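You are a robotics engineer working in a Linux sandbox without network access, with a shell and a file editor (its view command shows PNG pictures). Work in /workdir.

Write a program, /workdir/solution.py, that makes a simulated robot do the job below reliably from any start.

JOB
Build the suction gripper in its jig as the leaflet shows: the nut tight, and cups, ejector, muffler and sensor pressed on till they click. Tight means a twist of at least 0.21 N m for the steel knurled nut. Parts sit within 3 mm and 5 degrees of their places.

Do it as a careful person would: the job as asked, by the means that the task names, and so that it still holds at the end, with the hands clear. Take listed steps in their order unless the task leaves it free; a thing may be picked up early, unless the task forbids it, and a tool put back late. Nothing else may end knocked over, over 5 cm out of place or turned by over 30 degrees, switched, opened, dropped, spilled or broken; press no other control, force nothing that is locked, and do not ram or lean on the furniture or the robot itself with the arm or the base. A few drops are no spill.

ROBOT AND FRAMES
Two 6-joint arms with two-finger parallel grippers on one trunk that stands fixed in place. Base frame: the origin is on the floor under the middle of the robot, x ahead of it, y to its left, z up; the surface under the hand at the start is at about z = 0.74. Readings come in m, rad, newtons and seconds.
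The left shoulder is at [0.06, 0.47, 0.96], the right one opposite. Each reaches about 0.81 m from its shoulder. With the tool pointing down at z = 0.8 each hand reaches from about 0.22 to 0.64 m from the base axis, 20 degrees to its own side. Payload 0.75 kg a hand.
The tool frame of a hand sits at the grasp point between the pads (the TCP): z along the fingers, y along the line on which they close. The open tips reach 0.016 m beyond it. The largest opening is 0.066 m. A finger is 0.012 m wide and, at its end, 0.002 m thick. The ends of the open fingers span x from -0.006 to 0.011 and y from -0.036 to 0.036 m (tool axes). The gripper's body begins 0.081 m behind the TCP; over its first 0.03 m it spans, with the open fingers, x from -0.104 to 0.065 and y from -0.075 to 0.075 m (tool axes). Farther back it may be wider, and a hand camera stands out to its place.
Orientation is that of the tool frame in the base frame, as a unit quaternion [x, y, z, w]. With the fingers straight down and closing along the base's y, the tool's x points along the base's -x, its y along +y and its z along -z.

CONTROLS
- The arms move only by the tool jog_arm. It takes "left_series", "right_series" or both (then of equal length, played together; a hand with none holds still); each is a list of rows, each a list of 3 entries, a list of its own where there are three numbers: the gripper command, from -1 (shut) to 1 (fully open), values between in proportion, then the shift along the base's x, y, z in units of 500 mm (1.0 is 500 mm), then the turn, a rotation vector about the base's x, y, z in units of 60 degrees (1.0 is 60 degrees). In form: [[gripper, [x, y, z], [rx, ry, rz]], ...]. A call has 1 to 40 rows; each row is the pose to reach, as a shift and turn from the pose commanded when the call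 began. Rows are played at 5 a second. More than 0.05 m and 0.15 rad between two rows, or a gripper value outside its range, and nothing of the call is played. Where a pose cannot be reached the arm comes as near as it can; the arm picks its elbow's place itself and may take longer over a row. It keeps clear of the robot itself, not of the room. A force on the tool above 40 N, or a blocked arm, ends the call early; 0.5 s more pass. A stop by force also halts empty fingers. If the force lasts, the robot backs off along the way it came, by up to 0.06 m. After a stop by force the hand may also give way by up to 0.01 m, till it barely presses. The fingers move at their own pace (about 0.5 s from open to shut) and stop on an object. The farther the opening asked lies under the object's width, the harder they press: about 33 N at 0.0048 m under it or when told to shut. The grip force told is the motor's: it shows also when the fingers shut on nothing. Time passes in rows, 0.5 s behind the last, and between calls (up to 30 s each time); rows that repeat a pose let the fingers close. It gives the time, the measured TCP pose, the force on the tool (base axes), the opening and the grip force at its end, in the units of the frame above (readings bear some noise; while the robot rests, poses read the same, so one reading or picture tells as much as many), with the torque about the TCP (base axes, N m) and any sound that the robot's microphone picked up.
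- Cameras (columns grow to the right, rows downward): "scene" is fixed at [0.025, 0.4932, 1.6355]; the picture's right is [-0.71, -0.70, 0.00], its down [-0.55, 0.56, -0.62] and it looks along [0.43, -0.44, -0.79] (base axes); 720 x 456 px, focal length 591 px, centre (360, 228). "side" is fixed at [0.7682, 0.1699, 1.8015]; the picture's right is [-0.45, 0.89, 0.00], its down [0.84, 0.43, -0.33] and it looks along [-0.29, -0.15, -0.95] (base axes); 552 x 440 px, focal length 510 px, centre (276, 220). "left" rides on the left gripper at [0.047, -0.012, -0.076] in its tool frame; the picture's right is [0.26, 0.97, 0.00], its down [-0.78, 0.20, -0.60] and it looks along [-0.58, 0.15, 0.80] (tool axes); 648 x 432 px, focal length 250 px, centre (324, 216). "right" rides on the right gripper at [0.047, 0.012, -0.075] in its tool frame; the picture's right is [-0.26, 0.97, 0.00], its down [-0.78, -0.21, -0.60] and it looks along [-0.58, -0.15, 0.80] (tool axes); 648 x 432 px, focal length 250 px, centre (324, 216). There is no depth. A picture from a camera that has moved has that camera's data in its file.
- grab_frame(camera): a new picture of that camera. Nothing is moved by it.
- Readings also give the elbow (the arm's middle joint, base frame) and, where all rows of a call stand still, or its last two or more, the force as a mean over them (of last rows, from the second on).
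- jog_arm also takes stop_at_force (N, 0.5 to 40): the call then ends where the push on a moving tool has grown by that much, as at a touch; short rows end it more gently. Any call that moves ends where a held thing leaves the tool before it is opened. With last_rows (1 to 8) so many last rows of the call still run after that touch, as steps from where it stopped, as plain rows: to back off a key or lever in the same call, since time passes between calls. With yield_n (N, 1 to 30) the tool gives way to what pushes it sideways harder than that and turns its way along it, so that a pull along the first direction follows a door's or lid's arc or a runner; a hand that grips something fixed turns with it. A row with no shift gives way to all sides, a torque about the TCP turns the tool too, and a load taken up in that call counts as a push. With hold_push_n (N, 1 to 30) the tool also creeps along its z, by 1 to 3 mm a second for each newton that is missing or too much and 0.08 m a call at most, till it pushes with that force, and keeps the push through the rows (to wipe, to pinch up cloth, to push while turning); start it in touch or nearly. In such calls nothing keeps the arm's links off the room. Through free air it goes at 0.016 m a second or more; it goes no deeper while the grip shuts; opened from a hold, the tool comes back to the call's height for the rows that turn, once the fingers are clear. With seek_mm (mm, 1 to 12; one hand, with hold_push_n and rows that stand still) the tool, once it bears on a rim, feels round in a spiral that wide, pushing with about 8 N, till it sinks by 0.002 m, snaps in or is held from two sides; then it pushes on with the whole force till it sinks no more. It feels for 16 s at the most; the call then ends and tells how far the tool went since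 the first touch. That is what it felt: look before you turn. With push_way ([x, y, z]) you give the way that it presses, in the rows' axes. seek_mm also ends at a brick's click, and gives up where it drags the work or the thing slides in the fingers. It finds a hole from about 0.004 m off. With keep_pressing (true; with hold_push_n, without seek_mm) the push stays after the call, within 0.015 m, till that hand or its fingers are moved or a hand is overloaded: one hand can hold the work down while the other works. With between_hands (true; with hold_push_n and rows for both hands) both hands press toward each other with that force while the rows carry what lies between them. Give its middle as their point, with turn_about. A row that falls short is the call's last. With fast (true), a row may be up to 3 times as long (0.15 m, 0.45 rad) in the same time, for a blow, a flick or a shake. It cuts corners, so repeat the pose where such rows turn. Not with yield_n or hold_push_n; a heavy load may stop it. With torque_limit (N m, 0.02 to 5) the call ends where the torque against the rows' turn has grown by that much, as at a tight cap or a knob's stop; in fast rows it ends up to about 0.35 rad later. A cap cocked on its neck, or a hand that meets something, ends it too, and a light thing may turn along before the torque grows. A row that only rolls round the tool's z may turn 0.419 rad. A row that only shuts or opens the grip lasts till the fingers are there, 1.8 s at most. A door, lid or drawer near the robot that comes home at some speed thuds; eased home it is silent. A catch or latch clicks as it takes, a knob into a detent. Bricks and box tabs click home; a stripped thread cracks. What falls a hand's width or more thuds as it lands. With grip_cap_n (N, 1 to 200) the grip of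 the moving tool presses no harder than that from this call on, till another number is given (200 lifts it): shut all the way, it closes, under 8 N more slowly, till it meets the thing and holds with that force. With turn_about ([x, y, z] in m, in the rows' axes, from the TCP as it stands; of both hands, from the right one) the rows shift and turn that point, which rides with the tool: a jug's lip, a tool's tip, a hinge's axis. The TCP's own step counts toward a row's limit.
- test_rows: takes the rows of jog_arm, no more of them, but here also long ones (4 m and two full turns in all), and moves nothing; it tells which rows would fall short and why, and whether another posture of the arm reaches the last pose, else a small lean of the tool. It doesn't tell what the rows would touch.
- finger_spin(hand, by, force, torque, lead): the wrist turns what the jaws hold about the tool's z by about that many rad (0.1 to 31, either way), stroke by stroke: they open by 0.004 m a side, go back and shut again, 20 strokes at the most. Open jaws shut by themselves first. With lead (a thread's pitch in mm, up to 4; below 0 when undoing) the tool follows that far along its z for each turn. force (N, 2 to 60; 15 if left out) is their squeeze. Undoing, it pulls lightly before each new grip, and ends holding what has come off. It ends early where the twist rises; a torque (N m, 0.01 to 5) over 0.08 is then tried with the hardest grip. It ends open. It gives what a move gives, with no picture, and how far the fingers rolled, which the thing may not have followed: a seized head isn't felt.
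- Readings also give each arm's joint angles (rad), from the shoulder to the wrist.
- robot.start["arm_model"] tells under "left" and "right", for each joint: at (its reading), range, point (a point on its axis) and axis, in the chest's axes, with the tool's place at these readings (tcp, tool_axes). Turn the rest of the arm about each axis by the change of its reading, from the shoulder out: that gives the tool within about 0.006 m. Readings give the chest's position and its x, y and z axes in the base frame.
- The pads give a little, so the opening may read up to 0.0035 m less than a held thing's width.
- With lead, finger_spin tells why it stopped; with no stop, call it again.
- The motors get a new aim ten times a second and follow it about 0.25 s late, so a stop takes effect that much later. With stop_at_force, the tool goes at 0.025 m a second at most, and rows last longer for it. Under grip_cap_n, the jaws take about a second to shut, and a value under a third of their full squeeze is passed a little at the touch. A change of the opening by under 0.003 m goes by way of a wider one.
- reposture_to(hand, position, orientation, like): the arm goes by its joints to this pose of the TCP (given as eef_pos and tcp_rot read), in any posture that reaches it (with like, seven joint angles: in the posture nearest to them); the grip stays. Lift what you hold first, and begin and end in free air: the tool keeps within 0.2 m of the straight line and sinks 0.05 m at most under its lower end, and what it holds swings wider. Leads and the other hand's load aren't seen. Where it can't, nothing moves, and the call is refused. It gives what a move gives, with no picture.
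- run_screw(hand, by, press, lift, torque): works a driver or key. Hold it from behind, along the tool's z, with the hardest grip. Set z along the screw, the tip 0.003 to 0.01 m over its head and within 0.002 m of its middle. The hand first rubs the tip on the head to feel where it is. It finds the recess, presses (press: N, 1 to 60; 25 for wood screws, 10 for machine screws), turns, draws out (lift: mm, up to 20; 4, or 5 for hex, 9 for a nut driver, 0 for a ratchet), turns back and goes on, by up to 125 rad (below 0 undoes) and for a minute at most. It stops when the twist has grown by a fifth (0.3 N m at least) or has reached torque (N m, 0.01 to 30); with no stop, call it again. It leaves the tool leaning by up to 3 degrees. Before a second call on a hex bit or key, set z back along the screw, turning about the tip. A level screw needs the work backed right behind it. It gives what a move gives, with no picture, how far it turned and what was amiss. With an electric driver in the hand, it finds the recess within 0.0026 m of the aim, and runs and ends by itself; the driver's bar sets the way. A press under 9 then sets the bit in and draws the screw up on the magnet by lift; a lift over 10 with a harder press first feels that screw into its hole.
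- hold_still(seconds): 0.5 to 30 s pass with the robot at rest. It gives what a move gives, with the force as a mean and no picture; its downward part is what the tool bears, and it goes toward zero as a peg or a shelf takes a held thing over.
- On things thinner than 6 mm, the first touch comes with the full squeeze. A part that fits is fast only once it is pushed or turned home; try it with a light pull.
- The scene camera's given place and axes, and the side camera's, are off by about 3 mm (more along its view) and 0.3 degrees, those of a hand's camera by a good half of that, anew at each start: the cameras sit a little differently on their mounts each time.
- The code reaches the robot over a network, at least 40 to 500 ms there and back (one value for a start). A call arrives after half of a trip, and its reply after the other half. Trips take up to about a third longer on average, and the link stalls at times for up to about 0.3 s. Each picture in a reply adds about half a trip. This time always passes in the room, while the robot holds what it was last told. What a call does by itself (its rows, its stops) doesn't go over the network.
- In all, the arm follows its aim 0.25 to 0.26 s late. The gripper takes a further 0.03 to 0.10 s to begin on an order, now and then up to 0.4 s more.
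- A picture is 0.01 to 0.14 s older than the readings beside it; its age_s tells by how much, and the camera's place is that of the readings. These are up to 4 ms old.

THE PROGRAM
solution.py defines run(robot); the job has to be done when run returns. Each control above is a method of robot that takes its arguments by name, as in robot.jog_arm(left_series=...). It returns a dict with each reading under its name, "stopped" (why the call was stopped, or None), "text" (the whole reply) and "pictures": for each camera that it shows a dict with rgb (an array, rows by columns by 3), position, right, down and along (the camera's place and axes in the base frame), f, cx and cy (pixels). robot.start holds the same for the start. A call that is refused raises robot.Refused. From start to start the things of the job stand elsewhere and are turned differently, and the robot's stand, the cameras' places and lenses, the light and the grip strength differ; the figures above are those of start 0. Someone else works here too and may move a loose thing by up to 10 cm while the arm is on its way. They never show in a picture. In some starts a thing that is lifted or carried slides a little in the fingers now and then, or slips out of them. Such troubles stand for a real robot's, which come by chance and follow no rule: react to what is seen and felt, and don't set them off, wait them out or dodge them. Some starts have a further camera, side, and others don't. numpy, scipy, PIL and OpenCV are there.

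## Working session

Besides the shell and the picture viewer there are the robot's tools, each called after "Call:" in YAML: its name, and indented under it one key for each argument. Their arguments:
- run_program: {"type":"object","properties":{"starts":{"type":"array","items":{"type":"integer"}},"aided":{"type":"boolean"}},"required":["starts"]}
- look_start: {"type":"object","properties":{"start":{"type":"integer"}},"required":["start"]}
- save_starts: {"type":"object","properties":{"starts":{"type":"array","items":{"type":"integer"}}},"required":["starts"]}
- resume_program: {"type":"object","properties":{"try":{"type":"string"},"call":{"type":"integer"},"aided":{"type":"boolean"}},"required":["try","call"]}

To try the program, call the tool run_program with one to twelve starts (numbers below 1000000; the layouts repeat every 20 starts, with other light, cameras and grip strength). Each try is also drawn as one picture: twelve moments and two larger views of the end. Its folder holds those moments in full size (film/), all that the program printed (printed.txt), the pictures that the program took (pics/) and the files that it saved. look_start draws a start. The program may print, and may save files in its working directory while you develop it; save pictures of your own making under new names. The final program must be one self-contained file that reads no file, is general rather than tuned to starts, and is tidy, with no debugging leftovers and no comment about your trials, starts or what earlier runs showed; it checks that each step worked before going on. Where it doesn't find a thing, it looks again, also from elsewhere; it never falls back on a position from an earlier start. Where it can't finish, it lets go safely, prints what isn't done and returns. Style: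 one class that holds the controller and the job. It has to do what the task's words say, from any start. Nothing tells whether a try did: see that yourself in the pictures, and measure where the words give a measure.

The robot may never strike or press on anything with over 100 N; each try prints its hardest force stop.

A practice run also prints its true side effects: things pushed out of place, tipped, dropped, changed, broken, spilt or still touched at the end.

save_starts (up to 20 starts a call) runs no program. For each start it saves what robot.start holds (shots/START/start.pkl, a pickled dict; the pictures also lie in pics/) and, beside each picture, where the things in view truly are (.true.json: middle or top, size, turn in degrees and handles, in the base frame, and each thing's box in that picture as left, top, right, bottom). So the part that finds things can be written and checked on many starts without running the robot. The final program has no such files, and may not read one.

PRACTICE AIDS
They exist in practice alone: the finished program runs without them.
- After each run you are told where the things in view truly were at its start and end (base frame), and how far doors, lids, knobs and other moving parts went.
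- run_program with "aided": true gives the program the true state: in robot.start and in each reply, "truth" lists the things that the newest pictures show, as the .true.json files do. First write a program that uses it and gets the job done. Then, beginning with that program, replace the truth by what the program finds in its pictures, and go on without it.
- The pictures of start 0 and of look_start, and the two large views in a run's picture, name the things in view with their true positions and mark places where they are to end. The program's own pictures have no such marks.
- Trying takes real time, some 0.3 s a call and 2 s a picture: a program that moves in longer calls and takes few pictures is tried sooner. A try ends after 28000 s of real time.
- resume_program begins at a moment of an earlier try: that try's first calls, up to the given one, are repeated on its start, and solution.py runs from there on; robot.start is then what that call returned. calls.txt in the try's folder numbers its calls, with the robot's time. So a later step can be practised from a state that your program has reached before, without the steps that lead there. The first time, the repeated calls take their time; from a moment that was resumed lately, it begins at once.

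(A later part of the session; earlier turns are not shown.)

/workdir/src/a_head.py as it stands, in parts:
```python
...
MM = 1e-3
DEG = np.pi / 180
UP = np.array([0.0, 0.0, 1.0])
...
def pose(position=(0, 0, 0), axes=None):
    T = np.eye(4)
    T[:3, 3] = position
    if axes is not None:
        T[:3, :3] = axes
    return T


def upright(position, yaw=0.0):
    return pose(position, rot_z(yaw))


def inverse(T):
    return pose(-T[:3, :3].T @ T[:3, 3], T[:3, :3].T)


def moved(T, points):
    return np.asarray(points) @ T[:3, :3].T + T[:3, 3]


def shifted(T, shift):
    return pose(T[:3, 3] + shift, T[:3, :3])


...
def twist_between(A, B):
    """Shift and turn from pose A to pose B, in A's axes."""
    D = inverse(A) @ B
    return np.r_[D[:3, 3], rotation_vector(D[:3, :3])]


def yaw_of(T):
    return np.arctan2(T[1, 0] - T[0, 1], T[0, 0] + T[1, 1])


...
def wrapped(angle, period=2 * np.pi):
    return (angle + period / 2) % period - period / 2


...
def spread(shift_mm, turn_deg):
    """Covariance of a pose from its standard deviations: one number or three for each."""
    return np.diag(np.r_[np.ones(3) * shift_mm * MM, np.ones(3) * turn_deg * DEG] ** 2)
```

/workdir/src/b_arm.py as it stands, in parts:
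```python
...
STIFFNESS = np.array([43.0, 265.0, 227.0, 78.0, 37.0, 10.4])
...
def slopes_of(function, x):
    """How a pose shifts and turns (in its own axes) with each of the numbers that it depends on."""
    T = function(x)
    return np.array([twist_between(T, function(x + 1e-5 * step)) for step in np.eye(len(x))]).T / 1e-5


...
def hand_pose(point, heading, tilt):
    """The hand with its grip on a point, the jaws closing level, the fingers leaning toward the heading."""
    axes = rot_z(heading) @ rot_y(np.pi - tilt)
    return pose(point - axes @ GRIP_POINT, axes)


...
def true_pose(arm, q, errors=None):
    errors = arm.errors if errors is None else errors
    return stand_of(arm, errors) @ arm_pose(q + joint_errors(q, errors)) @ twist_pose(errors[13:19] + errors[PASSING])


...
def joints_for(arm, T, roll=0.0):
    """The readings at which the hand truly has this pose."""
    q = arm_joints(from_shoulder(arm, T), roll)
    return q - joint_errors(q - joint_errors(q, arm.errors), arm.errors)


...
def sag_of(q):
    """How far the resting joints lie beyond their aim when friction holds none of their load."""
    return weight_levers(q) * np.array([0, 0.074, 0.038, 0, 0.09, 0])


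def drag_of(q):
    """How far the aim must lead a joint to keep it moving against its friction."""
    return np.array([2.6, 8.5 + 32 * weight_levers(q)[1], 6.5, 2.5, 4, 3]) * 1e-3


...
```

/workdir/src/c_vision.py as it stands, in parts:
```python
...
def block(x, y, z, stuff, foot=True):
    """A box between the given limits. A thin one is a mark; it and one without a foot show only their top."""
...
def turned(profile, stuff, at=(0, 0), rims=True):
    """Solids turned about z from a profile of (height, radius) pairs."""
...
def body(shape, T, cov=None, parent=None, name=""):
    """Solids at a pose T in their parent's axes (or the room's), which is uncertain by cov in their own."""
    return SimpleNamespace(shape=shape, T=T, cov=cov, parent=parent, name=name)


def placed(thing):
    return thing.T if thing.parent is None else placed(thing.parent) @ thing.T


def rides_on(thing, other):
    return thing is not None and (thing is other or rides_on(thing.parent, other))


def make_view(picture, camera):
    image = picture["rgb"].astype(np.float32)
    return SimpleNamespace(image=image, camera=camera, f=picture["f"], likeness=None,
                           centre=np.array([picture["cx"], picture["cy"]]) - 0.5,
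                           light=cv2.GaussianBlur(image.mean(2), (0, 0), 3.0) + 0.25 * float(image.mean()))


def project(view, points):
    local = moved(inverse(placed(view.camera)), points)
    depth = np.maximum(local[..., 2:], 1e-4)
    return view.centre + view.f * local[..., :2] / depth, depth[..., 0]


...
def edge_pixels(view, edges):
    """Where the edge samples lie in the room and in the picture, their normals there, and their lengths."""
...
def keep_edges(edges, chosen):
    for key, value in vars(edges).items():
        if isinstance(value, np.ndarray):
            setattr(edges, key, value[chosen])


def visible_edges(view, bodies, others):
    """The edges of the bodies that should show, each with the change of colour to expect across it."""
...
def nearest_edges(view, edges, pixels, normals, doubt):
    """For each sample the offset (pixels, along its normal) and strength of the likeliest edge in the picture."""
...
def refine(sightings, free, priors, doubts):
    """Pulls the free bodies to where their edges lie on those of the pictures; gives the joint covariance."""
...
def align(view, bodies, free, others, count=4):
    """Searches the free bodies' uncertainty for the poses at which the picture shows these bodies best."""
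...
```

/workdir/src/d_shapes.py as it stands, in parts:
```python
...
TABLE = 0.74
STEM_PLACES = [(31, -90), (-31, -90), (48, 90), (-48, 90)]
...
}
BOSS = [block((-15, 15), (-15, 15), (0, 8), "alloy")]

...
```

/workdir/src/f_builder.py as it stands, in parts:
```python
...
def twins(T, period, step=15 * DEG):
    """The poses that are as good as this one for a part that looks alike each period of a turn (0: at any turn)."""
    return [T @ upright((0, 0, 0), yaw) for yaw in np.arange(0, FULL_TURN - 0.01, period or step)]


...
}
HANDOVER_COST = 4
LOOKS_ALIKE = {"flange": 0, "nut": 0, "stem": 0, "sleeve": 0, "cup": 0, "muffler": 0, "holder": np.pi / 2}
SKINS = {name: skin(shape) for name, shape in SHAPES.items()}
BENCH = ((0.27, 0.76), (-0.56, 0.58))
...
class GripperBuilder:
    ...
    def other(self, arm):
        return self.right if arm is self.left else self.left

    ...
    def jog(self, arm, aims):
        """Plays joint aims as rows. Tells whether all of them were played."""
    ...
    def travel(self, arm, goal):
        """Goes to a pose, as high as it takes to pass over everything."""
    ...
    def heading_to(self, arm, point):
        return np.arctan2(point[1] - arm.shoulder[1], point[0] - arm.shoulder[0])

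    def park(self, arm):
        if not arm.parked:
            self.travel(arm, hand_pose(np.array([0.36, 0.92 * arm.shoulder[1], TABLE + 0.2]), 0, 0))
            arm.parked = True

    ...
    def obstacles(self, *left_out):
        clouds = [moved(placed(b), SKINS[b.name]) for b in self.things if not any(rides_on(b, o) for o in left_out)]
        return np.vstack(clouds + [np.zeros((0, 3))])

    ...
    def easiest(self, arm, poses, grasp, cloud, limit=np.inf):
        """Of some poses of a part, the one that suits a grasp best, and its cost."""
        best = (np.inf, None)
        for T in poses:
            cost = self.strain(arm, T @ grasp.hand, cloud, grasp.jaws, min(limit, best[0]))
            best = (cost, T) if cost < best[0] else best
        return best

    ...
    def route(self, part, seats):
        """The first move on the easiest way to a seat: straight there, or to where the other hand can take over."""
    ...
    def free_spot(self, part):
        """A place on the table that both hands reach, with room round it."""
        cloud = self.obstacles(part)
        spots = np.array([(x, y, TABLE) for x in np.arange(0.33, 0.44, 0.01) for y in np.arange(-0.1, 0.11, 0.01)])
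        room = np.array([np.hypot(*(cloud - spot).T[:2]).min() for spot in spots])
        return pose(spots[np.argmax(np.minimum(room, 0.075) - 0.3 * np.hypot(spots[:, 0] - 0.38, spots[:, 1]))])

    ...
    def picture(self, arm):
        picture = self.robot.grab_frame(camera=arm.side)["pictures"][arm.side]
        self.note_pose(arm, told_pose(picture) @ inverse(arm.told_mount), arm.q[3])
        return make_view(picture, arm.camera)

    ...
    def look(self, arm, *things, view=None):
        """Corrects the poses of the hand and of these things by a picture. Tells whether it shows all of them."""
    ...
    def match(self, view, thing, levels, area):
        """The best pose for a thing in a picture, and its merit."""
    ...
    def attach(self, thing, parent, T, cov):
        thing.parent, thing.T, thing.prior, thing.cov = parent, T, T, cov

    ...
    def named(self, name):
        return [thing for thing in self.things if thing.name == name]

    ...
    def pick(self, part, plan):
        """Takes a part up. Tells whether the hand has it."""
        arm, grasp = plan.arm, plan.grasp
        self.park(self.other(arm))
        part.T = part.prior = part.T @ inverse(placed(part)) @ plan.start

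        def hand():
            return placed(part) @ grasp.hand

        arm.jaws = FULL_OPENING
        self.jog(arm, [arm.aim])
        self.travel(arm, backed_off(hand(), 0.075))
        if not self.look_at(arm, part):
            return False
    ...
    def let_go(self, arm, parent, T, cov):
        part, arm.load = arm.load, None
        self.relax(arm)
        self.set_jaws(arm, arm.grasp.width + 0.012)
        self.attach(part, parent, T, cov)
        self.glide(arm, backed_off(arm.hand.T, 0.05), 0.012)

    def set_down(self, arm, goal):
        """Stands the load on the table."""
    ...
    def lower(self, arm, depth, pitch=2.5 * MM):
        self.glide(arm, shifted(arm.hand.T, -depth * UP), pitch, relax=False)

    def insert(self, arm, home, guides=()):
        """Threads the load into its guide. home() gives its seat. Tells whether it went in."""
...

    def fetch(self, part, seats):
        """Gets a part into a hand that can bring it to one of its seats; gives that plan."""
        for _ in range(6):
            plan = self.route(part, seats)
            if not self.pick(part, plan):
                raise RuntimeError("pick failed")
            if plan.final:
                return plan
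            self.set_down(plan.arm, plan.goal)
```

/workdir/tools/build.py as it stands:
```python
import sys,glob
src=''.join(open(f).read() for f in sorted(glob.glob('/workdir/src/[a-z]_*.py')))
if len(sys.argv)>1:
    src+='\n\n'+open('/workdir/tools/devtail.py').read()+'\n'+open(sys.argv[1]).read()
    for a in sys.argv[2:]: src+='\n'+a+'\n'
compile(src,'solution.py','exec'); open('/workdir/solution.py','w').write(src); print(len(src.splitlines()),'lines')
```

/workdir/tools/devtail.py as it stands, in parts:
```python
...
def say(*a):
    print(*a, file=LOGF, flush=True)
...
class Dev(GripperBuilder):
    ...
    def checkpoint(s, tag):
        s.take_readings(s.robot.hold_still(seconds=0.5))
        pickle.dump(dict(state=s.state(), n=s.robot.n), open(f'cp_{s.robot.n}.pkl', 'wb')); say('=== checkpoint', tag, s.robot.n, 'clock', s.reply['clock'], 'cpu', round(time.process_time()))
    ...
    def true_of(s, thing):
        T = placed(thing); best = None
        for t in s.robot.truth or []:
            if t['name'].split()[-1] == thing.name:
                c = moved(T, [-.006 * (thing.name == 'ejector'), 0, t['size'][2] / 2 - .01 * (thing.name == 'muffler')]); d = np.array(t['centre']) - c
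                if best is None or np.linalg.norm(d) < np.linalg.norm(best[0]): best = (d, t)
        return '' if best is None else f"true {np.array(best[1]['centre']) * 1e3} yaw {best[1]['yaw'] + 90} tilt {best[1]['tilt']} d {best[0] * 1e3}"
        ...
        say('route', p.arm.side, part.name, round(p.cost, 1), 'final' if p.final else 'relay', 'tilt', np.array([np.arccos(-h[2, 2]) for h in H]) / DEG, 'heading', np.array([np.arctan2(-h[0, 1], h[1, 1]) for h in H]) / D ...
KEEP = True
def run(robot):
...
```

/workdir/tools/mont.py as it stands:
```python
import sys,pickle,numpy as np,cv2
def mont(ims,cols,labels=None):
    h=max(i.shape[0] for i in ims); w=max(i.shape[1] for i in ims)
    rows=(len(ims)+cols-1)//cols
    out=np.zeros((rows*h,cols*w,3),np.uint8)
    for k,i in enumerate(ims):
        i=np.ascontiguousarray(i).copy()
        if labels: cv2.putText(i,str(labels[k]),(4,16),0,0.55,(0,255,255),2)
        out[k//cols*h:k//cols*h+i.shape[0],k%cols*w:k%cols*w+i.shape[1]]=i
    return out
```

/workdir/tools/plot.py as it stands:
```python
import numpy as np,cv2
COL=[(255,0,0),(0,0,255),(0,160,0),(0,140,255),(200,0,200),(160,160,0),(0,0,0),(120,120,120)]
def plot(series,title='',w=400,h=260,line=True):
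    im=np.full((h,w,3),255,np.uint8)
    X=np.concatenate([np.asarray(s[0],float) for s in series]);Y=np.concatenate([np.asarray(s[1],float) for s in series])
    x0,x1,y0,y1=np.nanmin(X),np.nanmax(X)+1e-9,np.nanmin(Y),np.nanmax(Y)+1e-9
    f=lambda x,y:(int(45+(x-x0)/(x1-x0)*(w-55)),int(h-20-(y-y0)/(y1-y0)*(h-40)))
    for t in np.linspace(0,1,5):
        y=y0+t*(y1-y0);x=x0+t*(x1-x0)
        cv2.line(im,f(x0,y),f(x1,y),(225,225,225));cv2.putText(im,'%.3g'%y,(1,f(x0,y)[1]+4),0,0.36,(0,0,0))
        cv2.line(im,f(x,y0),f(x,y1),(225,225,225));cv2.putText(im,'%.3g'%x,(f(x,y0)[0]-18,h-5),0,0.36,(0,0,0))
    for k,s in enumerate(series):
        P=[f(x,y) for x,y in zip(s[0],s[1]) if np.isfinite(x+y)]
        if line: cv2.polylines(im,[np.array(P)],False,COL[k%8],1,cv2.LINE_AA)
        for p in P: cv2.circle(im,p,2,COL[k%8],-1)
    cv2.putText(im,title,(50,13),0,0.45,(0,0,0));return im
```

```bash
cd /workdir && for s in 0 12; do sed -n '/=== checkpoint survey/,$p' runs/014_start$s/log.txt | cut -c1-230 | head -60; done; ls runs/014_start0/pics | tail
```

```text
=== checkpoint survey 36 clock 47.8 cpu 13
37 swing left tcp [366.15 431.61 951.69] q [-0.15 -0.11  2.06  0.03  1.21 -0.13] err [-3.79  4.27 -7.19  4.11 -0.05 -5.73] t 49.0
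39 swing right tcp [ 414.91 -173.84  852.99] q [ 0.69  0.4   1.74 -0.01  0.84  0.15] err [-3.9  -6.12  7.5   4.8  -2.99 -6.19] t 51.3
40 look right anch hand [ 0.3   0.04 -0.84  0.   -0.05 -0.02] sup 0.82
       flange ok [0.66 0.96] v1.0 moved [-0.08  0.25 -0.02  0.01 -0.    0.  ] at [ 419.04 -169.63  739.98] true [ 415. -173.  767.] yaw 21.0 tilt 0 d [-4.05 -3.36  0.02]
41 glide right by [  4.27   4.62 -53.96] miss [0.12 1.92 2.38] qerr [ 3. -4. -3. -1.  2.  3.] F [-0.7, -0.3, -0.1]
42 look right anch hand [ 0.17 -0.18 -0.21 -0.04  0.02 -0.07] sup 0.80
       flange ok [0.69 0.95] v1.0 moved [-0.13 -0.09 -0.03 -0.05 -0.05 -0.  ] at [ 418.98 -169.77  739.95] true [ 415. -173.  767.] yaw 21.0 tilt 0 d [-3.95 -3.23  0.05]
43 glide right by [  1.2   -0.25 -23.88] miss [-1.57 -0.63  0.41] qerr [ 1. -3.  4.  2.  3.  1.] F [-4.3, -2.2, -1.0]
44 look right anch hand [-0.02 -0.21 -0.28 -0.11  0.   -0.03] sup 0.77
       flange ok [0.63 0.91] v1.0 moved [-0.11 -0.09 -0.05 -0.13 -0.03 -0.  ] at [ 418.93 -169.9   739.9 ] true [ 415. -173.  767.] yaw 21.0 tilt 0 d [-3.86 -3.14  0.1 ]
45 nudge [-1.19 -1.43  0.76] -> [-0.94 -0.42  1.56] want [ 0. -0. -0.  2. -9. -2.] got [ 1. -1. -1.  1. -0. -1.]
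46 nudge [-0.94 -0.42  1.56] -> [0.38 0.26 0.77] want [ 0.  4.  0. -3. -8.  0.] got [-1.  3. -1. -1. -8.  0.]
47 jaws 0.0 -> 38.6 force 33.3
48 look right anch hand [-0.07  0.2  -0.1  -0.09  0.02  0.01] sup 0.75
       flange ok [0.65 0.92] v1.0 moved [ 0.32 -1.21 -0.02 -0.11 -0.03  0.  ] at [ 419.81 -170.79  739.88] true [ 416. -174.  767.] yaw 21.0 tilt 0 d [-3.71 -3.29  0.12]
49 glide right by [ 0.  0. 25.] miss [-0.81  0.17 -3.96] qerr [ 2. 10. -2. -1. -2.  3.] F [1.0, 1.9, -5.3]
=== checkpoint held 50 clock 66.6 cpu 14
51 swing right tcp [451.2  -28.89 916.78] q [ 0.82  0.77  0.87  0.06  1.34 -0.18] err [-0.31 -0.79  6.4  -1.14 -3.76  3.35] t 68.4
52 swing left tcp [384.44  74.83 837.31] q [-0.9   0.45  1.81 -0.01  0.38  0.05] err [ 1.43  0.06  3.32 -7.61 -1.87  7.12] t 70.2
true [446. -34. 906.] yaw 46.0 tilt 0 d [-3.87 -3.76  0.14]
54 swing left tcp [385.35  73.94 796.48] q [-0.9   0.55  1.83 -0.02  0.27  0.07] err [ -1.3   -1.49   0.9   21.04  -2.96 -21.63] t 71.2
true [446. -34. 906.] yaw 46.0 tilt 0 d [-3.87 -3.86  0.34]
56 swing left tcp [384.79  73.75 873.74] q [-0.9   0.38  1.79  0.    0.47  0.04] err [ 0.39 -0.37  0.24 -4.56 -1.29  7.71] t 72.4
true [446. -34. 906.] yaw 46.0 tilt 0 d [-3.87 -4.06  0.35]
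58 swing right tcp [451.74 -28.81 918.32] q [ 0.85  0.77  0.86 -0.03  1.36  0.29] err [-1.5  -3.35  6.36  5.59 -5.9  -6.62] t 73.8
59 swing left tcp [384.76  72.24 839.43] q [-0.9   0.45  1.81 -0.01  0.38  0.05] err [ -0.88  -0.07  -3.21 -10.43  -0.78   8.08] t 74.7
true [446. -35. 908.] yaw 21.0 tilt 0 d [-4.13 -4.69 -0.03]
61 swing right tcp [450.32 -28.42 916.53] q [ 0.8   0.8   0.81  0.13  1.4  -0.65] err [ 0.5   2.46  0.75 -3.46  1.29  4.4 ] t 76.3
62 swing left tcp [384.59  73.36 837.63] q [-0.9   0.45  1.81 -0.01  0.38  0.05] err [  1.38   2.11  -0.91 -19.02  -1.43  19.39] t 77.1
true [446. -34. 905.] yaw 71.0 tilt 0 d [-3.5  -3.82 -0.4 ]
end 63 cpu 14
=== checkpoint survey 36 clock 52.1 cpu 12
37 swing left tcp [365.59 431.77 951.5 ] q [-0.17 -0.18  2.15  0.    1.17 -0.18] err [-1.82  1.47 -3.28  2.07 -3.27 -0.41] t 53.4
39 swing right tcp [ 458.2  -163.73  852.52] q [0.63 0.57 1.44 0.   0.95 0.02] err [ 0.44 -4.3   6.67 -3.48 -2.68  5.02] t 55.9
40 look right anch hand [-0.5   0.52 -1.4  -0.17  0.29  0.18] sup 0.83
       flange ok [0.68 0.98] v1.0 moved [-0.2  -0.   -0.04 -0.02 -0.04  0.  ] at [ 462.77 -160.65  739.96] true [ 482. -160.  767.] yaw -14.0 tilt 0 d [19.26  0.66  0.04]
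41 glide right by [  4.7    2.03 -54.37] miss [-0.47  1.33  1.77] qerr [ 3. -3. -2. -1.  4.  5.] F [2.4, 1.7, -0.5]
42 look right anch hand [ 0.2  -0.07 -0.03 -0.04  0.03  0.05] sup 0.80
       flange ok [0.71 0.96] v1.0 moved [-0.13  0.06 -0.02 -0.04 -0.02  0.  ] at [ 462.63 -160.67  739.94] true [ 482. -160.  767.] yaw -14.0 tilt 0 d [19.42  0.66  0.06]
43 glide right by [  2.29  -0.1  -22.95] miss [ 1.14 -0.15  3.11] qerr [-1. -5. -2. -0.  4.  0.] F [-7.4, -6.8, 0.0]
44 look right anch hand [-0.16  0.24 -0.09 -0.03  0.05  0.01] sup 0.74
       flange ok [0.65 0.95] v1.0 moved [ 0.07 -0.07 -0.03 -0.05 -0.03  0.  ] at [ 462.72 -160.69  739.9 ] true [ 482. -160.  767.] yaw -14.0 tilt 0 d [19.34  0.67  0.1 ]
45 nudge [ 0.9  -0.02  3.54] -> [1.08 0.97 2.24] want [ 0.  7.  0.  3. -3. -4.] got [ 2.  3. -1. -1. -4. -4.]
46 nudge [1.08 0.97 2.24] -> [0.32 0.13 0.54] want [ 0.  0.  8. -2. -8.  5.] got [-1.  0.  6.  0. -7. -1.]
47 jaws 0.0 -> 39.0 force 30.7
48 look right anch hand [ 0.14 -0.09  0.15 -0.07  0.02  0.  ] sup 0.75
       flange ok [0.68 0.94] v1.0 moved [-0.06 -0.13 -0.01 -0.11 -0.01  0.  ] at [ 462.73 -160.83  739.9 ] true [ 482. -160.  767.] yaw -14.0 tilt 0 d [19.36  0.77  0.1 ]
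49 glide right by [ 0.  0. 25.] miss [-0.69 -0.29 -3.59] qerr [ 0.  8. -2. -1.  1.  1.] F [4.1, 3.7, -3.3]
=== checkpoint held 50 clock 73.5 cpu 14
51 swing right tcp [449.86 -28.69 916.09] q [ 0.81  0.82  0.78  0.05  1.37 -0.25] err [  1.53  -5.61  16.36  -1.08 -10.18   2.26] t 75.2
52 swing left tcp [383.97  75.88 838.72] q [-0.91  0.45  1.81  0.1   0.35 -0.09] err [ 0.8  -1.51  4.32  6.05 -2.54 -3.92] t 77.1
true [458. -32. 906.] yaw 11.0 tilt 0 d [ 9.17 -1.93  0.7 ]
54 swing left tcp [384.19  75.69 796.51] q [-0.91  0.54  1.83  0.14  0.25 -0.13] err [ 1.34 -0.69  0.02  1.33  4.35  0.46] t 78.5
true [458. -32. 906.] yaw 11.0 tilt 0 d [ 9.15 -2.13  0.6 ]
56 swing left tcp [384.15  74.79 873.87] q [-0.91  0.38  1.79  0.08  0.45 -0.07] err [ 0.91  0.83  0.86 -1.15 -2.55  2.67] t 80.1
true [458. -32. 906.] yaw 11.0 tilt 0 d [ 9.42 -2.55  0.4 ]
58 swing right tcp [451.75 -29.06 917.35] q [ 0.84  0.81  0.79 -0.03  1.36  0.22] err [-1.38  3.55 -5.25  4.07  4.33 -6.07] t 81.7
59 swing left tcp [384.84  74.2  840.53] q [-0.91  0.45  1.81  0.1   0.35 -0.09] err [ 1.69 -1.47 -1.92 -4.09 -0.58  6.63] t 82.8
true [459. -32. 907.] yaw -14.0 tilt 0 d [ 9.1  -2.38  0.43]
61 swing right tcp [450.87 -28.93 916.68] q [ 0.79  0.86  0.69  0.13  1.45 -0.71] err [ -0.66   8.72 -13.39  -2.92  11.87   5.76] t 84.8
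62 swing left tcp [383.64  75.69 837.82] q [-0.91  0.45  1.81  0.1   0.35 -0.09] err [ 1.04  1.54  0.2  -2.69  3.97  3.09] t 85.8
true [460. -33. 906.] yaw 35.0 tilt 1 d [ 9.56 -2.21  0.19]
end 63 cpu 14
064_left.json
064_left.png
067_left.json
067_left.png
069_left.json
069_left.png
072_left.json
072_left.png
076_left.json
076_left.png
```

```bash
cd /workdir && cat > /tmp/b.py <<'E'
import sys,pickle; sys.path.insert(0,'/workdir/tools')
from dev import *
rows=[]
for st in (0,12):
    rec=pickle.load(open(f'/workdir/runs/014_start{st}/boss.pkl','rb')); ims=[]
    for r in rec:
        S=pickle.loads(r['state']); fl=[t for t in S['things'] if t.name=='flange'][0]
        v=make_view(r['pic'],S['left'].camera); c=project(v,moved(placed(fl),[0,0,.015]))[0].astype(int)
        im=np.pad(v.image,((60,60),(60,60),(0,0)))[c[1]+10:c[1]+110,c[0]+10:c[0]+110][::-1,::-1]
        ims.append(cv2.resize(np.clip(im*1.6,0,255).astype(np.uint8),None,fx=3.6,fy=3.6,interpolation=cv2.INTER_CUBIC))
    rows.append(np.hstack(ims))
full=cv2.resize(v.image[::-1,::-1].astype(np.uint8),None,fx=1,fy=1)
out=np.vstack(rows+[np.pad(full,((0,0),(0,rows[0].shape[1]-full.shape[1]),(0,0)))])
cv2.imwrite('/workdir/v/a.png',out[...,::-1])
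E
python3 /tmp/b.py
```

```text
(no output)
```

View /workdir/v/a.png

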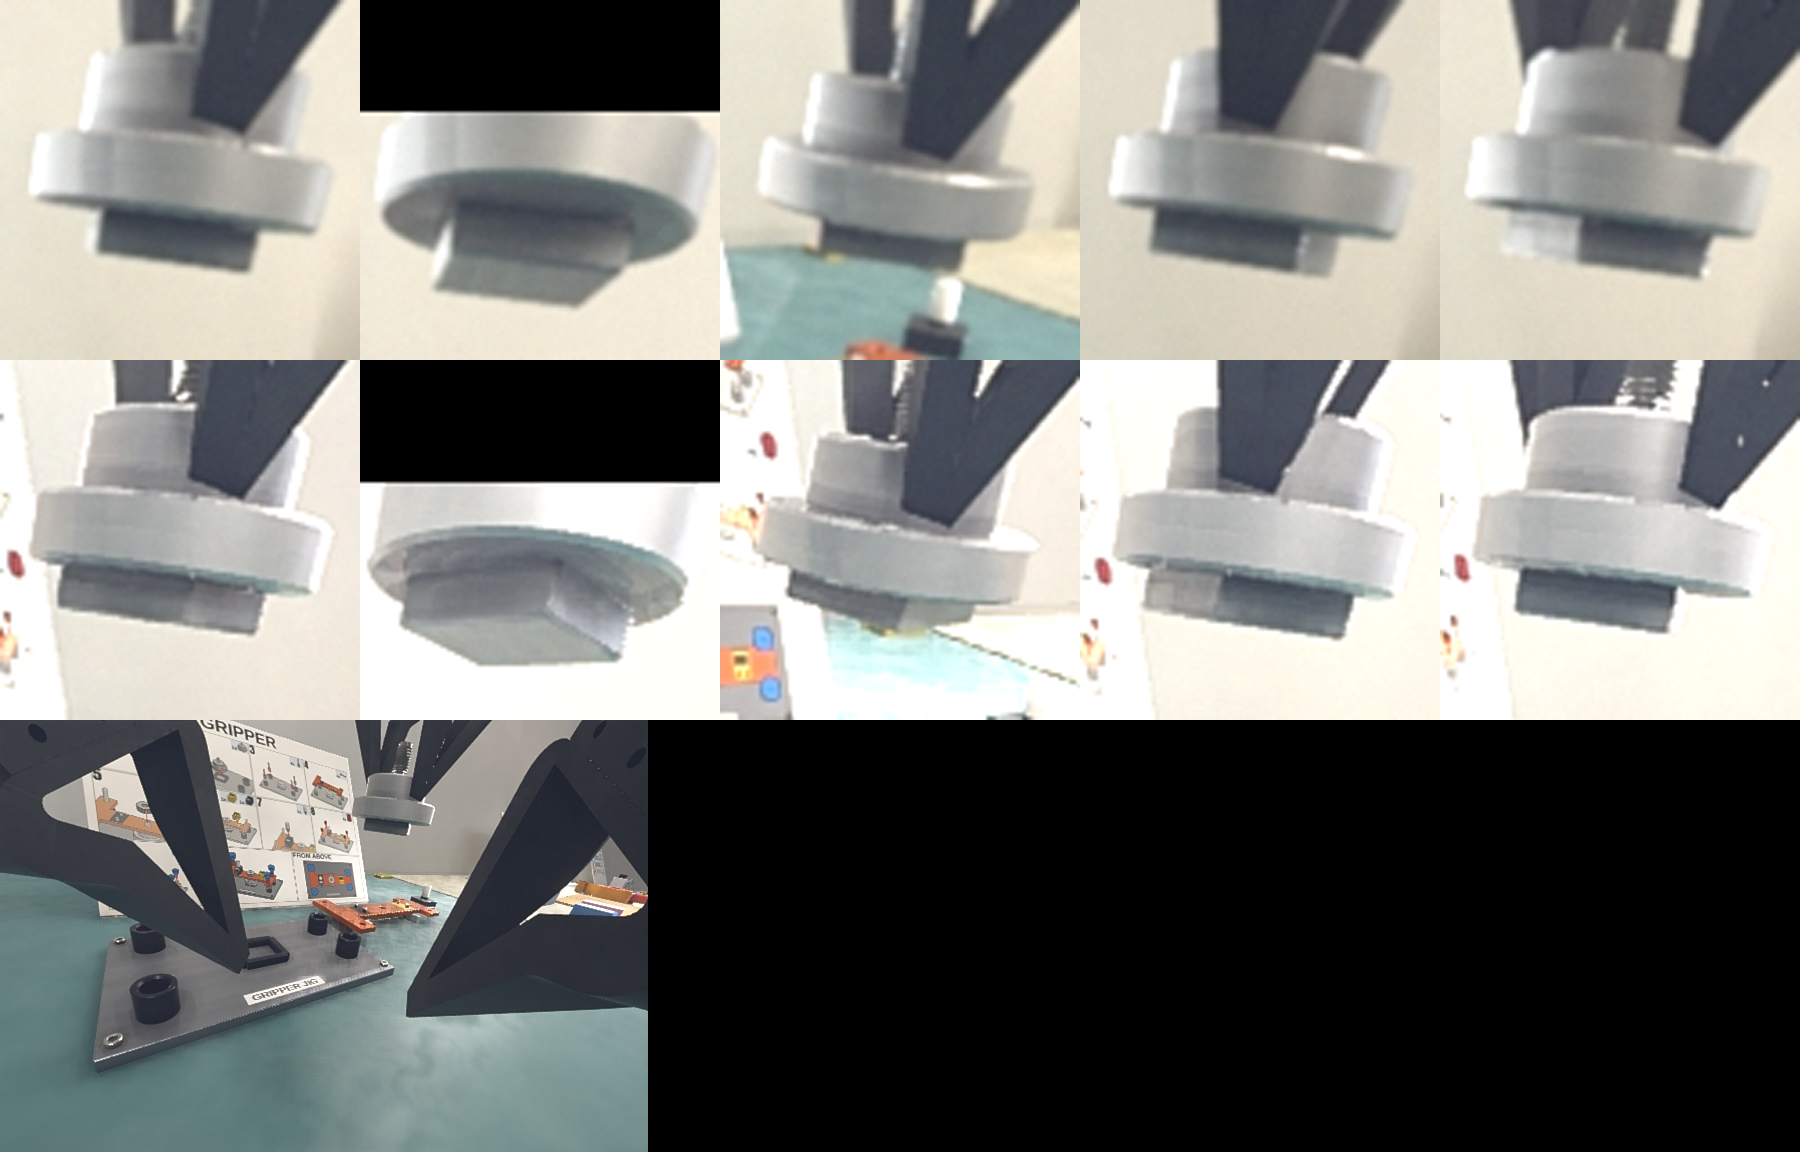

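```bash
cd /workdir && cat > /tmp/b.py <<'E'
import sys,pickle; sys.path.insert(0,'/workdir/tools')
from dev import *
np.set_printoptions(linewidth=220, suppress=True, precision=2)
def match_of(view,edges,tol=0.9):
    _, pixels, normals, _ = edge_pixels(view, edges)
    offset, strength = nearest_edges(view, edges, pixels, normals, np.full(len(pixels), 1.3))
    edges.match = strength ** 2 / (strength ** 2 + 0.035 ** 2) * np.exp(-0.5 * (offset / tol) ** 2)
ims=[]
for st in (0,12):
    rec=pickle.load(open(f'/workdir/runs/014_start{st}/boss.pkl','rb'))
    for r in rec:
        S=pickle.loads(r['state']); fl=[t for t in S['things'] if t.name=='flange'][0]
        v=make_view(r['pic'],S['left'].camera)
        tr=[t for t in r['truth'] if 'flange' in t['name']][0]['yaw']+90-(yaw_of(placed(fl))-yaw_of(S['jig'].T))/DEG
        c=body(fl.shape,placed(fl),spread(3,1)); scene=[S['left'].hand,S['right'].hand,c]
        T0=c.T; m=align(v,[c],[c],scene); T1=c.T
        out=[]
        for half in (13,14,15,16):
          best=(0,0)
          for yaw in np.arange(0,90,1.5):
            b=body([block((-half,half),(-half,half),(0,8),'alloy')],upright((0,0,0),yaw*DEG),parent=c)
            e=visible_edges(v,[b],scene); keep_edges(e,e.points[:,2]<7.9*MM); match_of(v,e); w=e.weight
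            best=max(best,(round(float(w@e.match/w.sum()),2),float(yaw)))
          out.append(best)
        print(st,'true %.0f'%(tr%90),round(m,2),twist_between(T0,T1)/np.r_[[MM]*3,[DEG]*3],out)
E
python3 /tmp/b.py
```

```text
0 true 81 0.72 [-0.57 -0.67  1.35 -2.08  0.87 -0.  ] [(0.34, 78.0), (0.29, 84.0), (0.29, 79.5), (0.24, 73.5)]
0 true 81 0.75 [-0.42 -0.33  0.09 -0.04  0.05 -0.  ] [(0.36, 64.5), (0.43, 72.0), (0.56, 76.5), (0.57, 78.0)]
0 true 81 0.8 [ 0.26 -0.59  0.66 -0.72  0.5  -0.  ] [(0.55, 78.0), (0.61, 84.0), (0.66, 81.0), (0.77, 75.0)]
0 true 81 0.73 [-0.35 -1.07  1.02 -2.43 -0.01 -0.  ] [(0.32, 64.5), (0.32, 76.5), (0.3, 84.0), (0.26, 4.5)]
0 true 81 0.64 [ 0.08  0.03  0.13  0.53  0.43 -0.  ] [(0.31, 49.5), (0.4, 81.0), (0.37, 70.5), (0.34, 60.0)]
12 true 41 0.81 [-0.7  -2.1   0.78 -0.58  0.44 -0.  ] [(0.28, 79.5), (0.32, 37.5), (0.34, 48.0), (0.4, 55.5)]
12 true 41 0.69 [-0.18 -0.91  0.19  0.51 -0.24 -0.  ] [(0.33, 1.5), (0.41, 9.0), (0.51, 48.0), (0.57, 55.5)]
12 true 41 0.76 [-0.39 -1.65 -0.08 -0.52  0.18 -0.  ] [(0.61, 0.0), (0.66, 10.5), (0.58, 85.5), (0.63, 58.5)]
12 true 42 0.83 [ 0.04 -2.65  1.39 -2.07 -0.47 -0.  ] [(0.3, 4.5), (0.34, 57.0), (0.4, 67.5), (0.37, 73.5)]
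12 true 41 0.73 [-3.58 -4.12  0.78  0.39  0.66 -0.  ] [(0.39, 27.0), (0.39, 36.0), (0.43, 43.5), (0.41, 43.5)]
```

```bash
cd /workdir && cat tools/dev.py && cat > /tmp/b.py <<'E'
import sys,pickle; sys.path.insert(0,'/workdir/tools')
from dev import *
np.set_printoptions(linewidth=220, suppress=True, precision=2)
rows=[]
for st in (0,12):
    rec=pickle.load(open(f'/workdir/runs/014_start{st}/boss.pkl','rb')); ims=[]
    for r in rec[:4]:
        S=pickle.loads(r['state']); fl=[t for t in S['things'] if t.name=='flange'][0]
        v=make_view(r['pic'],S['left'].camera)
        tr=[t for t in r['truth'] if 'flange' in t['name']][0]['yaw']+90-(yaw_of(placed(fl))-yaw_of(S['jig'].T))/DEG
        c=body(fl.shape,placed(fl),spread(3,1)); scene=[S['left'].hand,S['right'].hand,c]
        m=align(v,[c],[c],scene)
        b=body(BOSS,upright((0,0,0),tr*DEG),parent=c)
        e=visible_edges(v,[b,c],scene); px=edge_pixels(v,e)[1]
        c0=project(v,moved(placed(c),[0,0,.012]))[0].astype(int)-40
        im=np.pad(v.image,((60,60),(60,60),(0,0)))[c0[1]+60:c0[1]+140,c0[0]+60:c0[0]+140]
        im=cv2.resize(np.clip(im*1.4,0,255).astype(np.uint8),None,fx=6,fy=6,interpolation=cv2.INTER_CUBIC)
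        for p in px: cv2.circle(im,tuple(((p-c0+.5)*6).astype(int)),1,(255,0,0),-1)
        ims.append(im[::-1,::-1])
    rows.append(np.hstack(ims))
cv2.imwrite('/workdir/v/a.png',np.vstack(rows)[...,::-1])
E
python3 /tmp/b.py
```

```text
import sys,pickle,json,glob
sys.path.insert(0,'/workdir/tools')
from mont import mont
from plot import plot
for _f in sorted(glob.glob('/workdir/src/[a-e]_*.py')): exec(compile(open(_f).read(),_f,'exec'))
np.set_printoptions(linewidth=200,suppress=True,precision=3)
def cam_pose(c):
    R=np.array([c['right'],c['down'],c['along']],float).T; u,_,v=np.linalg.svd(R); return pose(c['position'],u@v)
def overlay(view,edges,zoom=2,crop=None,flip=True):
    im=cv2.resize(np.clip(view.image*min(2.0,110/view.image.mean()),0,255).astype(np.uint8)[...,::-1],None,fx=zoom,fy=zoom,interpolation=cv2.INTER_CUBIC)
    for e in (edges if isinstance(edges,list) else [edges]):
        if len(e.points)==0: continue
        px=edge_pixels(view,e)[1]; m=getattr(e,'match',np.zeros(len(px)))
        for p,k,s in zip(px,m,e.signed):
            cv2.circle(im,tuple(((p+0.5)*zoom*16-8).astype(int)),12 if zoom>2 else 9,(0,255,0) if k>0.4 else ((0,0,255) if s else (255,0,255)),-1,cv2.LINE_AA,4)
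    if crop is not None:
        (x,y),w,h=crop; x0=int(np.clip(x-w/2,0,view.image.shape[1]-w));y0=int(np.clip(y-h/2,0,view.image.shape[0]-h))
        im=im[int(y0*zoom):int((y0+h)*zoom),int(x0*zoom):int((x0+w)*zoom)]
    return im[::-1,::-1] if flip else im
```

View /workdir/v/a.png

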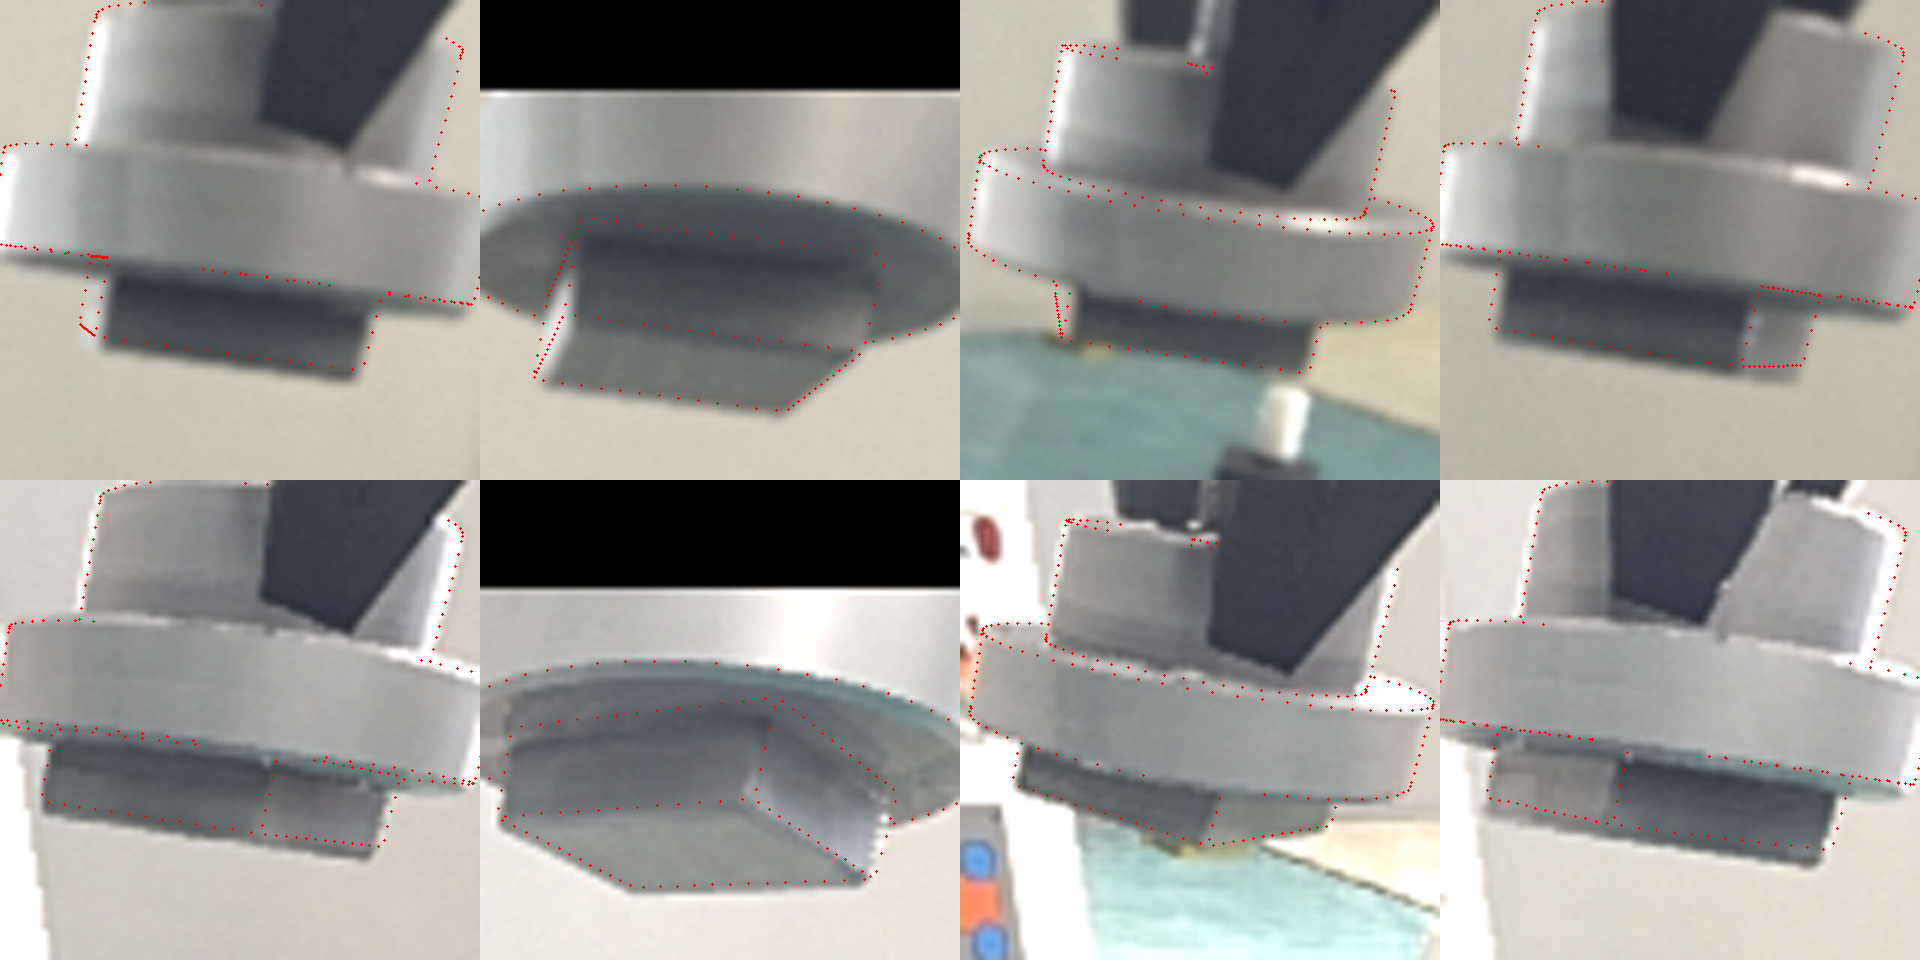

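```bash
cd /workdir && cat > /tmp/b.py <<'E'
import sys,pickle,time; sys.path.insert(0,'/workdir/tools')
from dev import *
np.set_printoptions(linewidth=220, suppress=True, precision=2)
for st in (0,12):
    rec=pickle.load(open(f'/workdir/runs/014_start{st}/boss.pkl','rb'))
    for r in rec:
        S=pickle.loads(r['state']); fl=[t for t in S['things'] if t.name=='flange'][0]
        v=make_view(r['pic'],S['left'].camera)
        tr=[t for t in r['truth'] if 'flange' in t['name']][0]['yaw']+90-(yaw_of(placed(fl))-yaw_of(S['jig'].T))/DEG
        c=body(fl.shape,placed(fl),spread(3,[1,1,.1])); scene=[S['left'].hand,S['right'].hand,c]
        m=align(v,[c],[c],scene); T1=c.T; c.cov=spread(1,[1,1,.1])
        out=[]
        for half in (14.3,14.7,15):
          res=[]; t=time.time()
          for yaw in np.arange(0,90,3):
            c.T=T1
            b=body([block((-half,half),(-half,half),(0,8),'alloy')],upright((0,0,0),yaw*DEG),parent=c)
            e=visible_edges(v,[c,b],scene); keep_edges(e,(e.owner==0)|(e.points[:,2]<7.9*MM))
            e.weight=np.where(e.owner==1,np.minimum(edge_pixels(v,e)[3]/3,1),e.weight*.5)
            refine([(v,e)],[c],[T1],(2,1.5,1,.7,.7))
            own=e.owner==1
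            res.append(float(e.weight[own]@e.match[own]/e.weight[own].sum()))
          res=np.array(res); k=res.argmax(); far=np.abs(wrapped(np.arange(30)-k,30))>3
          out.append((int(k*3),round(float(res[k]),2),round(float(res[far].max()),2)))
        print(st,'true %.0f'%(tr%90),out,round(time.time()-t,1))
E
python3 /tmp/b.py
```

```text
0 true 81 [(84, 0.62, 0.5), (81, 0.61, 0.52), (87, 0.58, 0.54)] 0.2
0 true 81 [(81, 0.83, 0.55), (81, 0.82, 0.53), (81, 0.71, 0.52)] 0.2
0 true 81 [(81, 0.75, 0.59), (81, 0.74, 0.65), (81, 0.68, 0.65)] 0.2
0 true 81 [(81, 0.75, 0.64), (81, 0.69, 0.62), (84, 0.7, 0.6)] 0.2
0 true 81 [(81, 0.78, 0.64), (81, 0.72, 0.62), (72, 0.65, 0.61)] 0.2
12 true 41 [(39, 0.83, 0.72), (42, 0.86, 0.7), (42, 0.81, 0.72)] 0.3
12 true 41 [(39, 0.75, 0.6), (39, 0.8, 0.62), (39, 0.79, 0.65)] 0.2
12 true 41 [(42, 0.74, 0.64), (42, 0.8, 0.65), (42, 0.78, 0.62)] 0.2
12 true 42 [(51, 0.68, 0.61), (39, 0.72, 0.68), (69, 0.69, 0.68)] 0.2
12 true 41 [(36, 0.67, 0.54), (39, 0.78, 0.5), (39, 0.78, 0.5)] 0.2
```

```bash
cd /workdir && python3 - <<'E'
p='src/d_shapes.py'; s=open(p).read()
s=s.replace('BOSS = [block((-15, 15), (-15, 15), (0, 8), "alloy")]','BOSS = [block((-14.6, 14.6), (-14.6, 14.6), (0, 8), "alloy")]')
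open(p,'w').write(s)
p='src/e_search.py'; s=open(p).read()
s+='''

def boss_merits(view, flange, others, yaws):
    """How well a picture of the flange from below bears out each of some turns of its square boss."""
    copy = body(flange.shape, placed(flange), spread(3, [1, 1, 0.1]))
    align(view, [copy], [copy], others)
    centred, copy.cov, merits = copy.T, spread(1, [1, 1, 0.1]), []
    for yaw in yaws:
        copy.T = centred
        edges = visible_edges(view, [copy, body(BOSS, upright((0, 0, 0), yaw), parent=copy)], others)
        keep_edges(edges, (edges.owner == 0) | (edges.points[:, 2] < 7.9 * MM))
        own = edges.owner == 1
        edges.weight = np.where(own, np.minimum(edge_pixels(view, edges)[3] / 3, 1), edges.weight / 2)
        refine([(view, edges)], [copy], [centred], (2, 1.5, 1, 0.7, 0.7))
        merits.append(edges.weight[own] @ edges.match[own] / edges.weight[own].sum() if own.any() else 0.0)
    return np.array(merits)
'''
open(p,'w').write(s)
p='src/f_builder.py'; s=open(p).read()
a=s.index('    def fetch(self')
s=s[:a]+'''    def press(self, arm, forces):
        """Pushes the load straight down with these forces in turn. Tells whether it clicked."""
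        point = pose(arm.load.T[:3, 3])
        J = (arm.hand.T @ point)[:3, :3] @ slopes_of(lambda q: true_pose(arm, q) @ point, arm.q)[:3]
        way = np.sign(joints_for(arm, shifted(arm.hand.T, -3 * MM * UP), arm.q[3]) - arm.q)
        for force in forces:
            aim = arm.q - sag_of(arm.q) + way * drag_of(arm.q) * (np.abs(J[2]) > 0.25) - force * J[2] / STIFFNESS
            whole = self.jog(arm, list(np.linspace(arm.aim, aim, 4)[1:]) + [aim])
            if "click" in self.reply["text"]:
                return True
            if not whole:
                break
        return False

    def read_boss(self, arm):
        """Holds the flange up to the other hand's camera to see how its boss, hidden from above, is turned."""
        flange, viewer = arm.load, self.other(arm)
        spot = np.array([0.45, 0.06 * arm.shoulder[1], TABLE + 0.14])
        heading = self.heading_to(viewer, spot)
        axes = hand_pose(spot, heading, 40 * DEG)[:3, :3]
        eye = spot - 0.2 * np.array([np.cos(heading), np.sin(heading), 0.15])
        yaws, merits = np.arange(0, 90, 2) * DEG, 0
        for turn in (0, -25 * DEG, 25 * DEG):
            self.travel(arm, upright(spot, self.heading_to(arm, spot) + turn) @ inverse(flange.T))
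            if turn == 0:
                self.travel(viewer, pose(eye - axes @ viewer.camera.T[:3, 3], axes))
            merits += boss_merits(self.picture(viewer), flange, [arm.hand, viewer.hand], yaws)
        self.park(viewer)
        merits = merits + 0.6 * (np.roll(merits, 1) + np.roll(merits, -1))
        self.turn_over(flange, upright((0, 0, 0), yaws[merits.argmax()]))
        flange.period = np.pi / 2

    def turn_over(self, part, twin):
        """Gives a part other axes of its own, without changing where it is."""
        turn = np.kron(np.eye(2), twin[:3, :3])
        part.T, part.prior, part.cov = part.T @ twin, part.prior @ twin, turn.T @ part.cov @ turn

    def best_seat(self, arm, seats):
        """The seat that the hand can best bring its load to as it holds it now."""
        grasp = SimpleNamespace(hand=inverse(arm.load.T), jaws=arm.grasp.jaws)
        return self.easiest(arm, seats, grasp, self.obstacles(arm.load))

    def fetch(self, part, seat):
        """Gets a part into a hand that can bring it to its seat. Gives that hand, and the seat turned to suit it."""
        for _ in range(6):
            plan = self.route(part, twins(seat, part.period))
            arm = plan.arm
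            if not self.pick(part, plan):
                raise RuntimeError("pick failed")
            rest = placed(part)
            if part.name == "flange" and part.period == 0:
                self.read_boss(arm)
            cost, turned_seat = self.best_seat(arm, twins(seat, part.period))
            if cost < (HANDOVER_COST + 6 if part.name == "flange" or not plan.final else np.inf):
                return arm, turned_seat
            goals = twins(self.free_spot(part), 0) if plan.final else [plan.goal]
            self.set_down(arm, self.best_seat(arm, goals)[1] if part.name == "flange" else plan.goal)

    def fit(self, part, base, at, guides=()):
        """Puts a part on its seat, which lies at a place in the axes of another thing."""
        local = pose(np.array(at) * MM)
        arm, seat = self.fetch(part, placed(base) @ local)
        local = inverse(placed(base)) @ seat
        if not self.insert(arm, lambda: placed(base) @ local, guides):
            raise RuntimeError("insert failed")
        left = placed(part)[2, 3] - (placed(base) @ local)[2, 3]
        if left > 2 * MM:
            self.lower(arm, left + 3 * MM)
        if part.name in CLICKING:
            self.press(arm, (5, 8, 11, 14, 17, 20, 23, 26))
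        self.let_go(arm, base, local, spread([0.7, 0.7, 3], [1, 1, 2 if part.period else 0.1]))
        self.look(arm, part)
        self.attach(part, base, part.T, spread(0.5, [1, 1, 0.1]))
'''
s=s.replace('HANDOVER_COST = 4\n','HANDOVER_COST = 4\nCLICKING = ("ejector", "sensor", "muffler", "cup")\n')
s=s.replace("        part.T = part.prior = part.T @ inverse(placed(part)) @ plan.start\n","        self.turn_over(part, inverse(placed(part)) @ plan.start)\n")
open(p,'w').write(s)
p='tools/devtail.py'; s=open(p).read()
s=s.replace("KEEP = True","""    def press(s, arm, forces):
        for f in forces:
            ok = super().press(arm, [f]); say(s.robot.n, 'press', f, ok, 'part', placed(arm.load)[:3, 3] * 1e3, 'F', s.reply[arm.side + '_force'], 'open', arm.opening * 1e3)
            if ok or s.reply['stopped']: return ok
        return False
    def read_boss(s, arm):
        super().read_boss(arm); say('boss yaw in jig', (yaw_of(placed(arm.load)) - yaw_of(s.jig.T)) / DEG % 90, s.true_of(arm.load))
KEEP = True""")
open(p,'w').write(s)
E
cat > exp5.py <<'E'
def job(b):
    todo=getattr(b,'todo',0)
    def step(k,f):
        if todo<=k<STOP: f(); b.todo=k+1; b.checkpoint(f'{k}')
    one=lambda n:b.named(n)[0]
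    def loose(n): return [p for p in b.named(n) if not rides_on(p,b.jig)][0]
    step(0,b.survey)
    step(1,lambda:b.fit(one('flange'),b.jig,(0,0,8)))
    for k,at in enumerate(STEM_PLACES): step(2+k,lambda:b.fit(loose('stem'),b.jig,(*at,22)))
    step(6,lambda:b.fit(one('frame'),b.jig,(0,0,43)))
    for a in b.arms: b.park(a)
STOP=99
E
python3 tools/build.py exp5.py
```

```text
1557 lines
```

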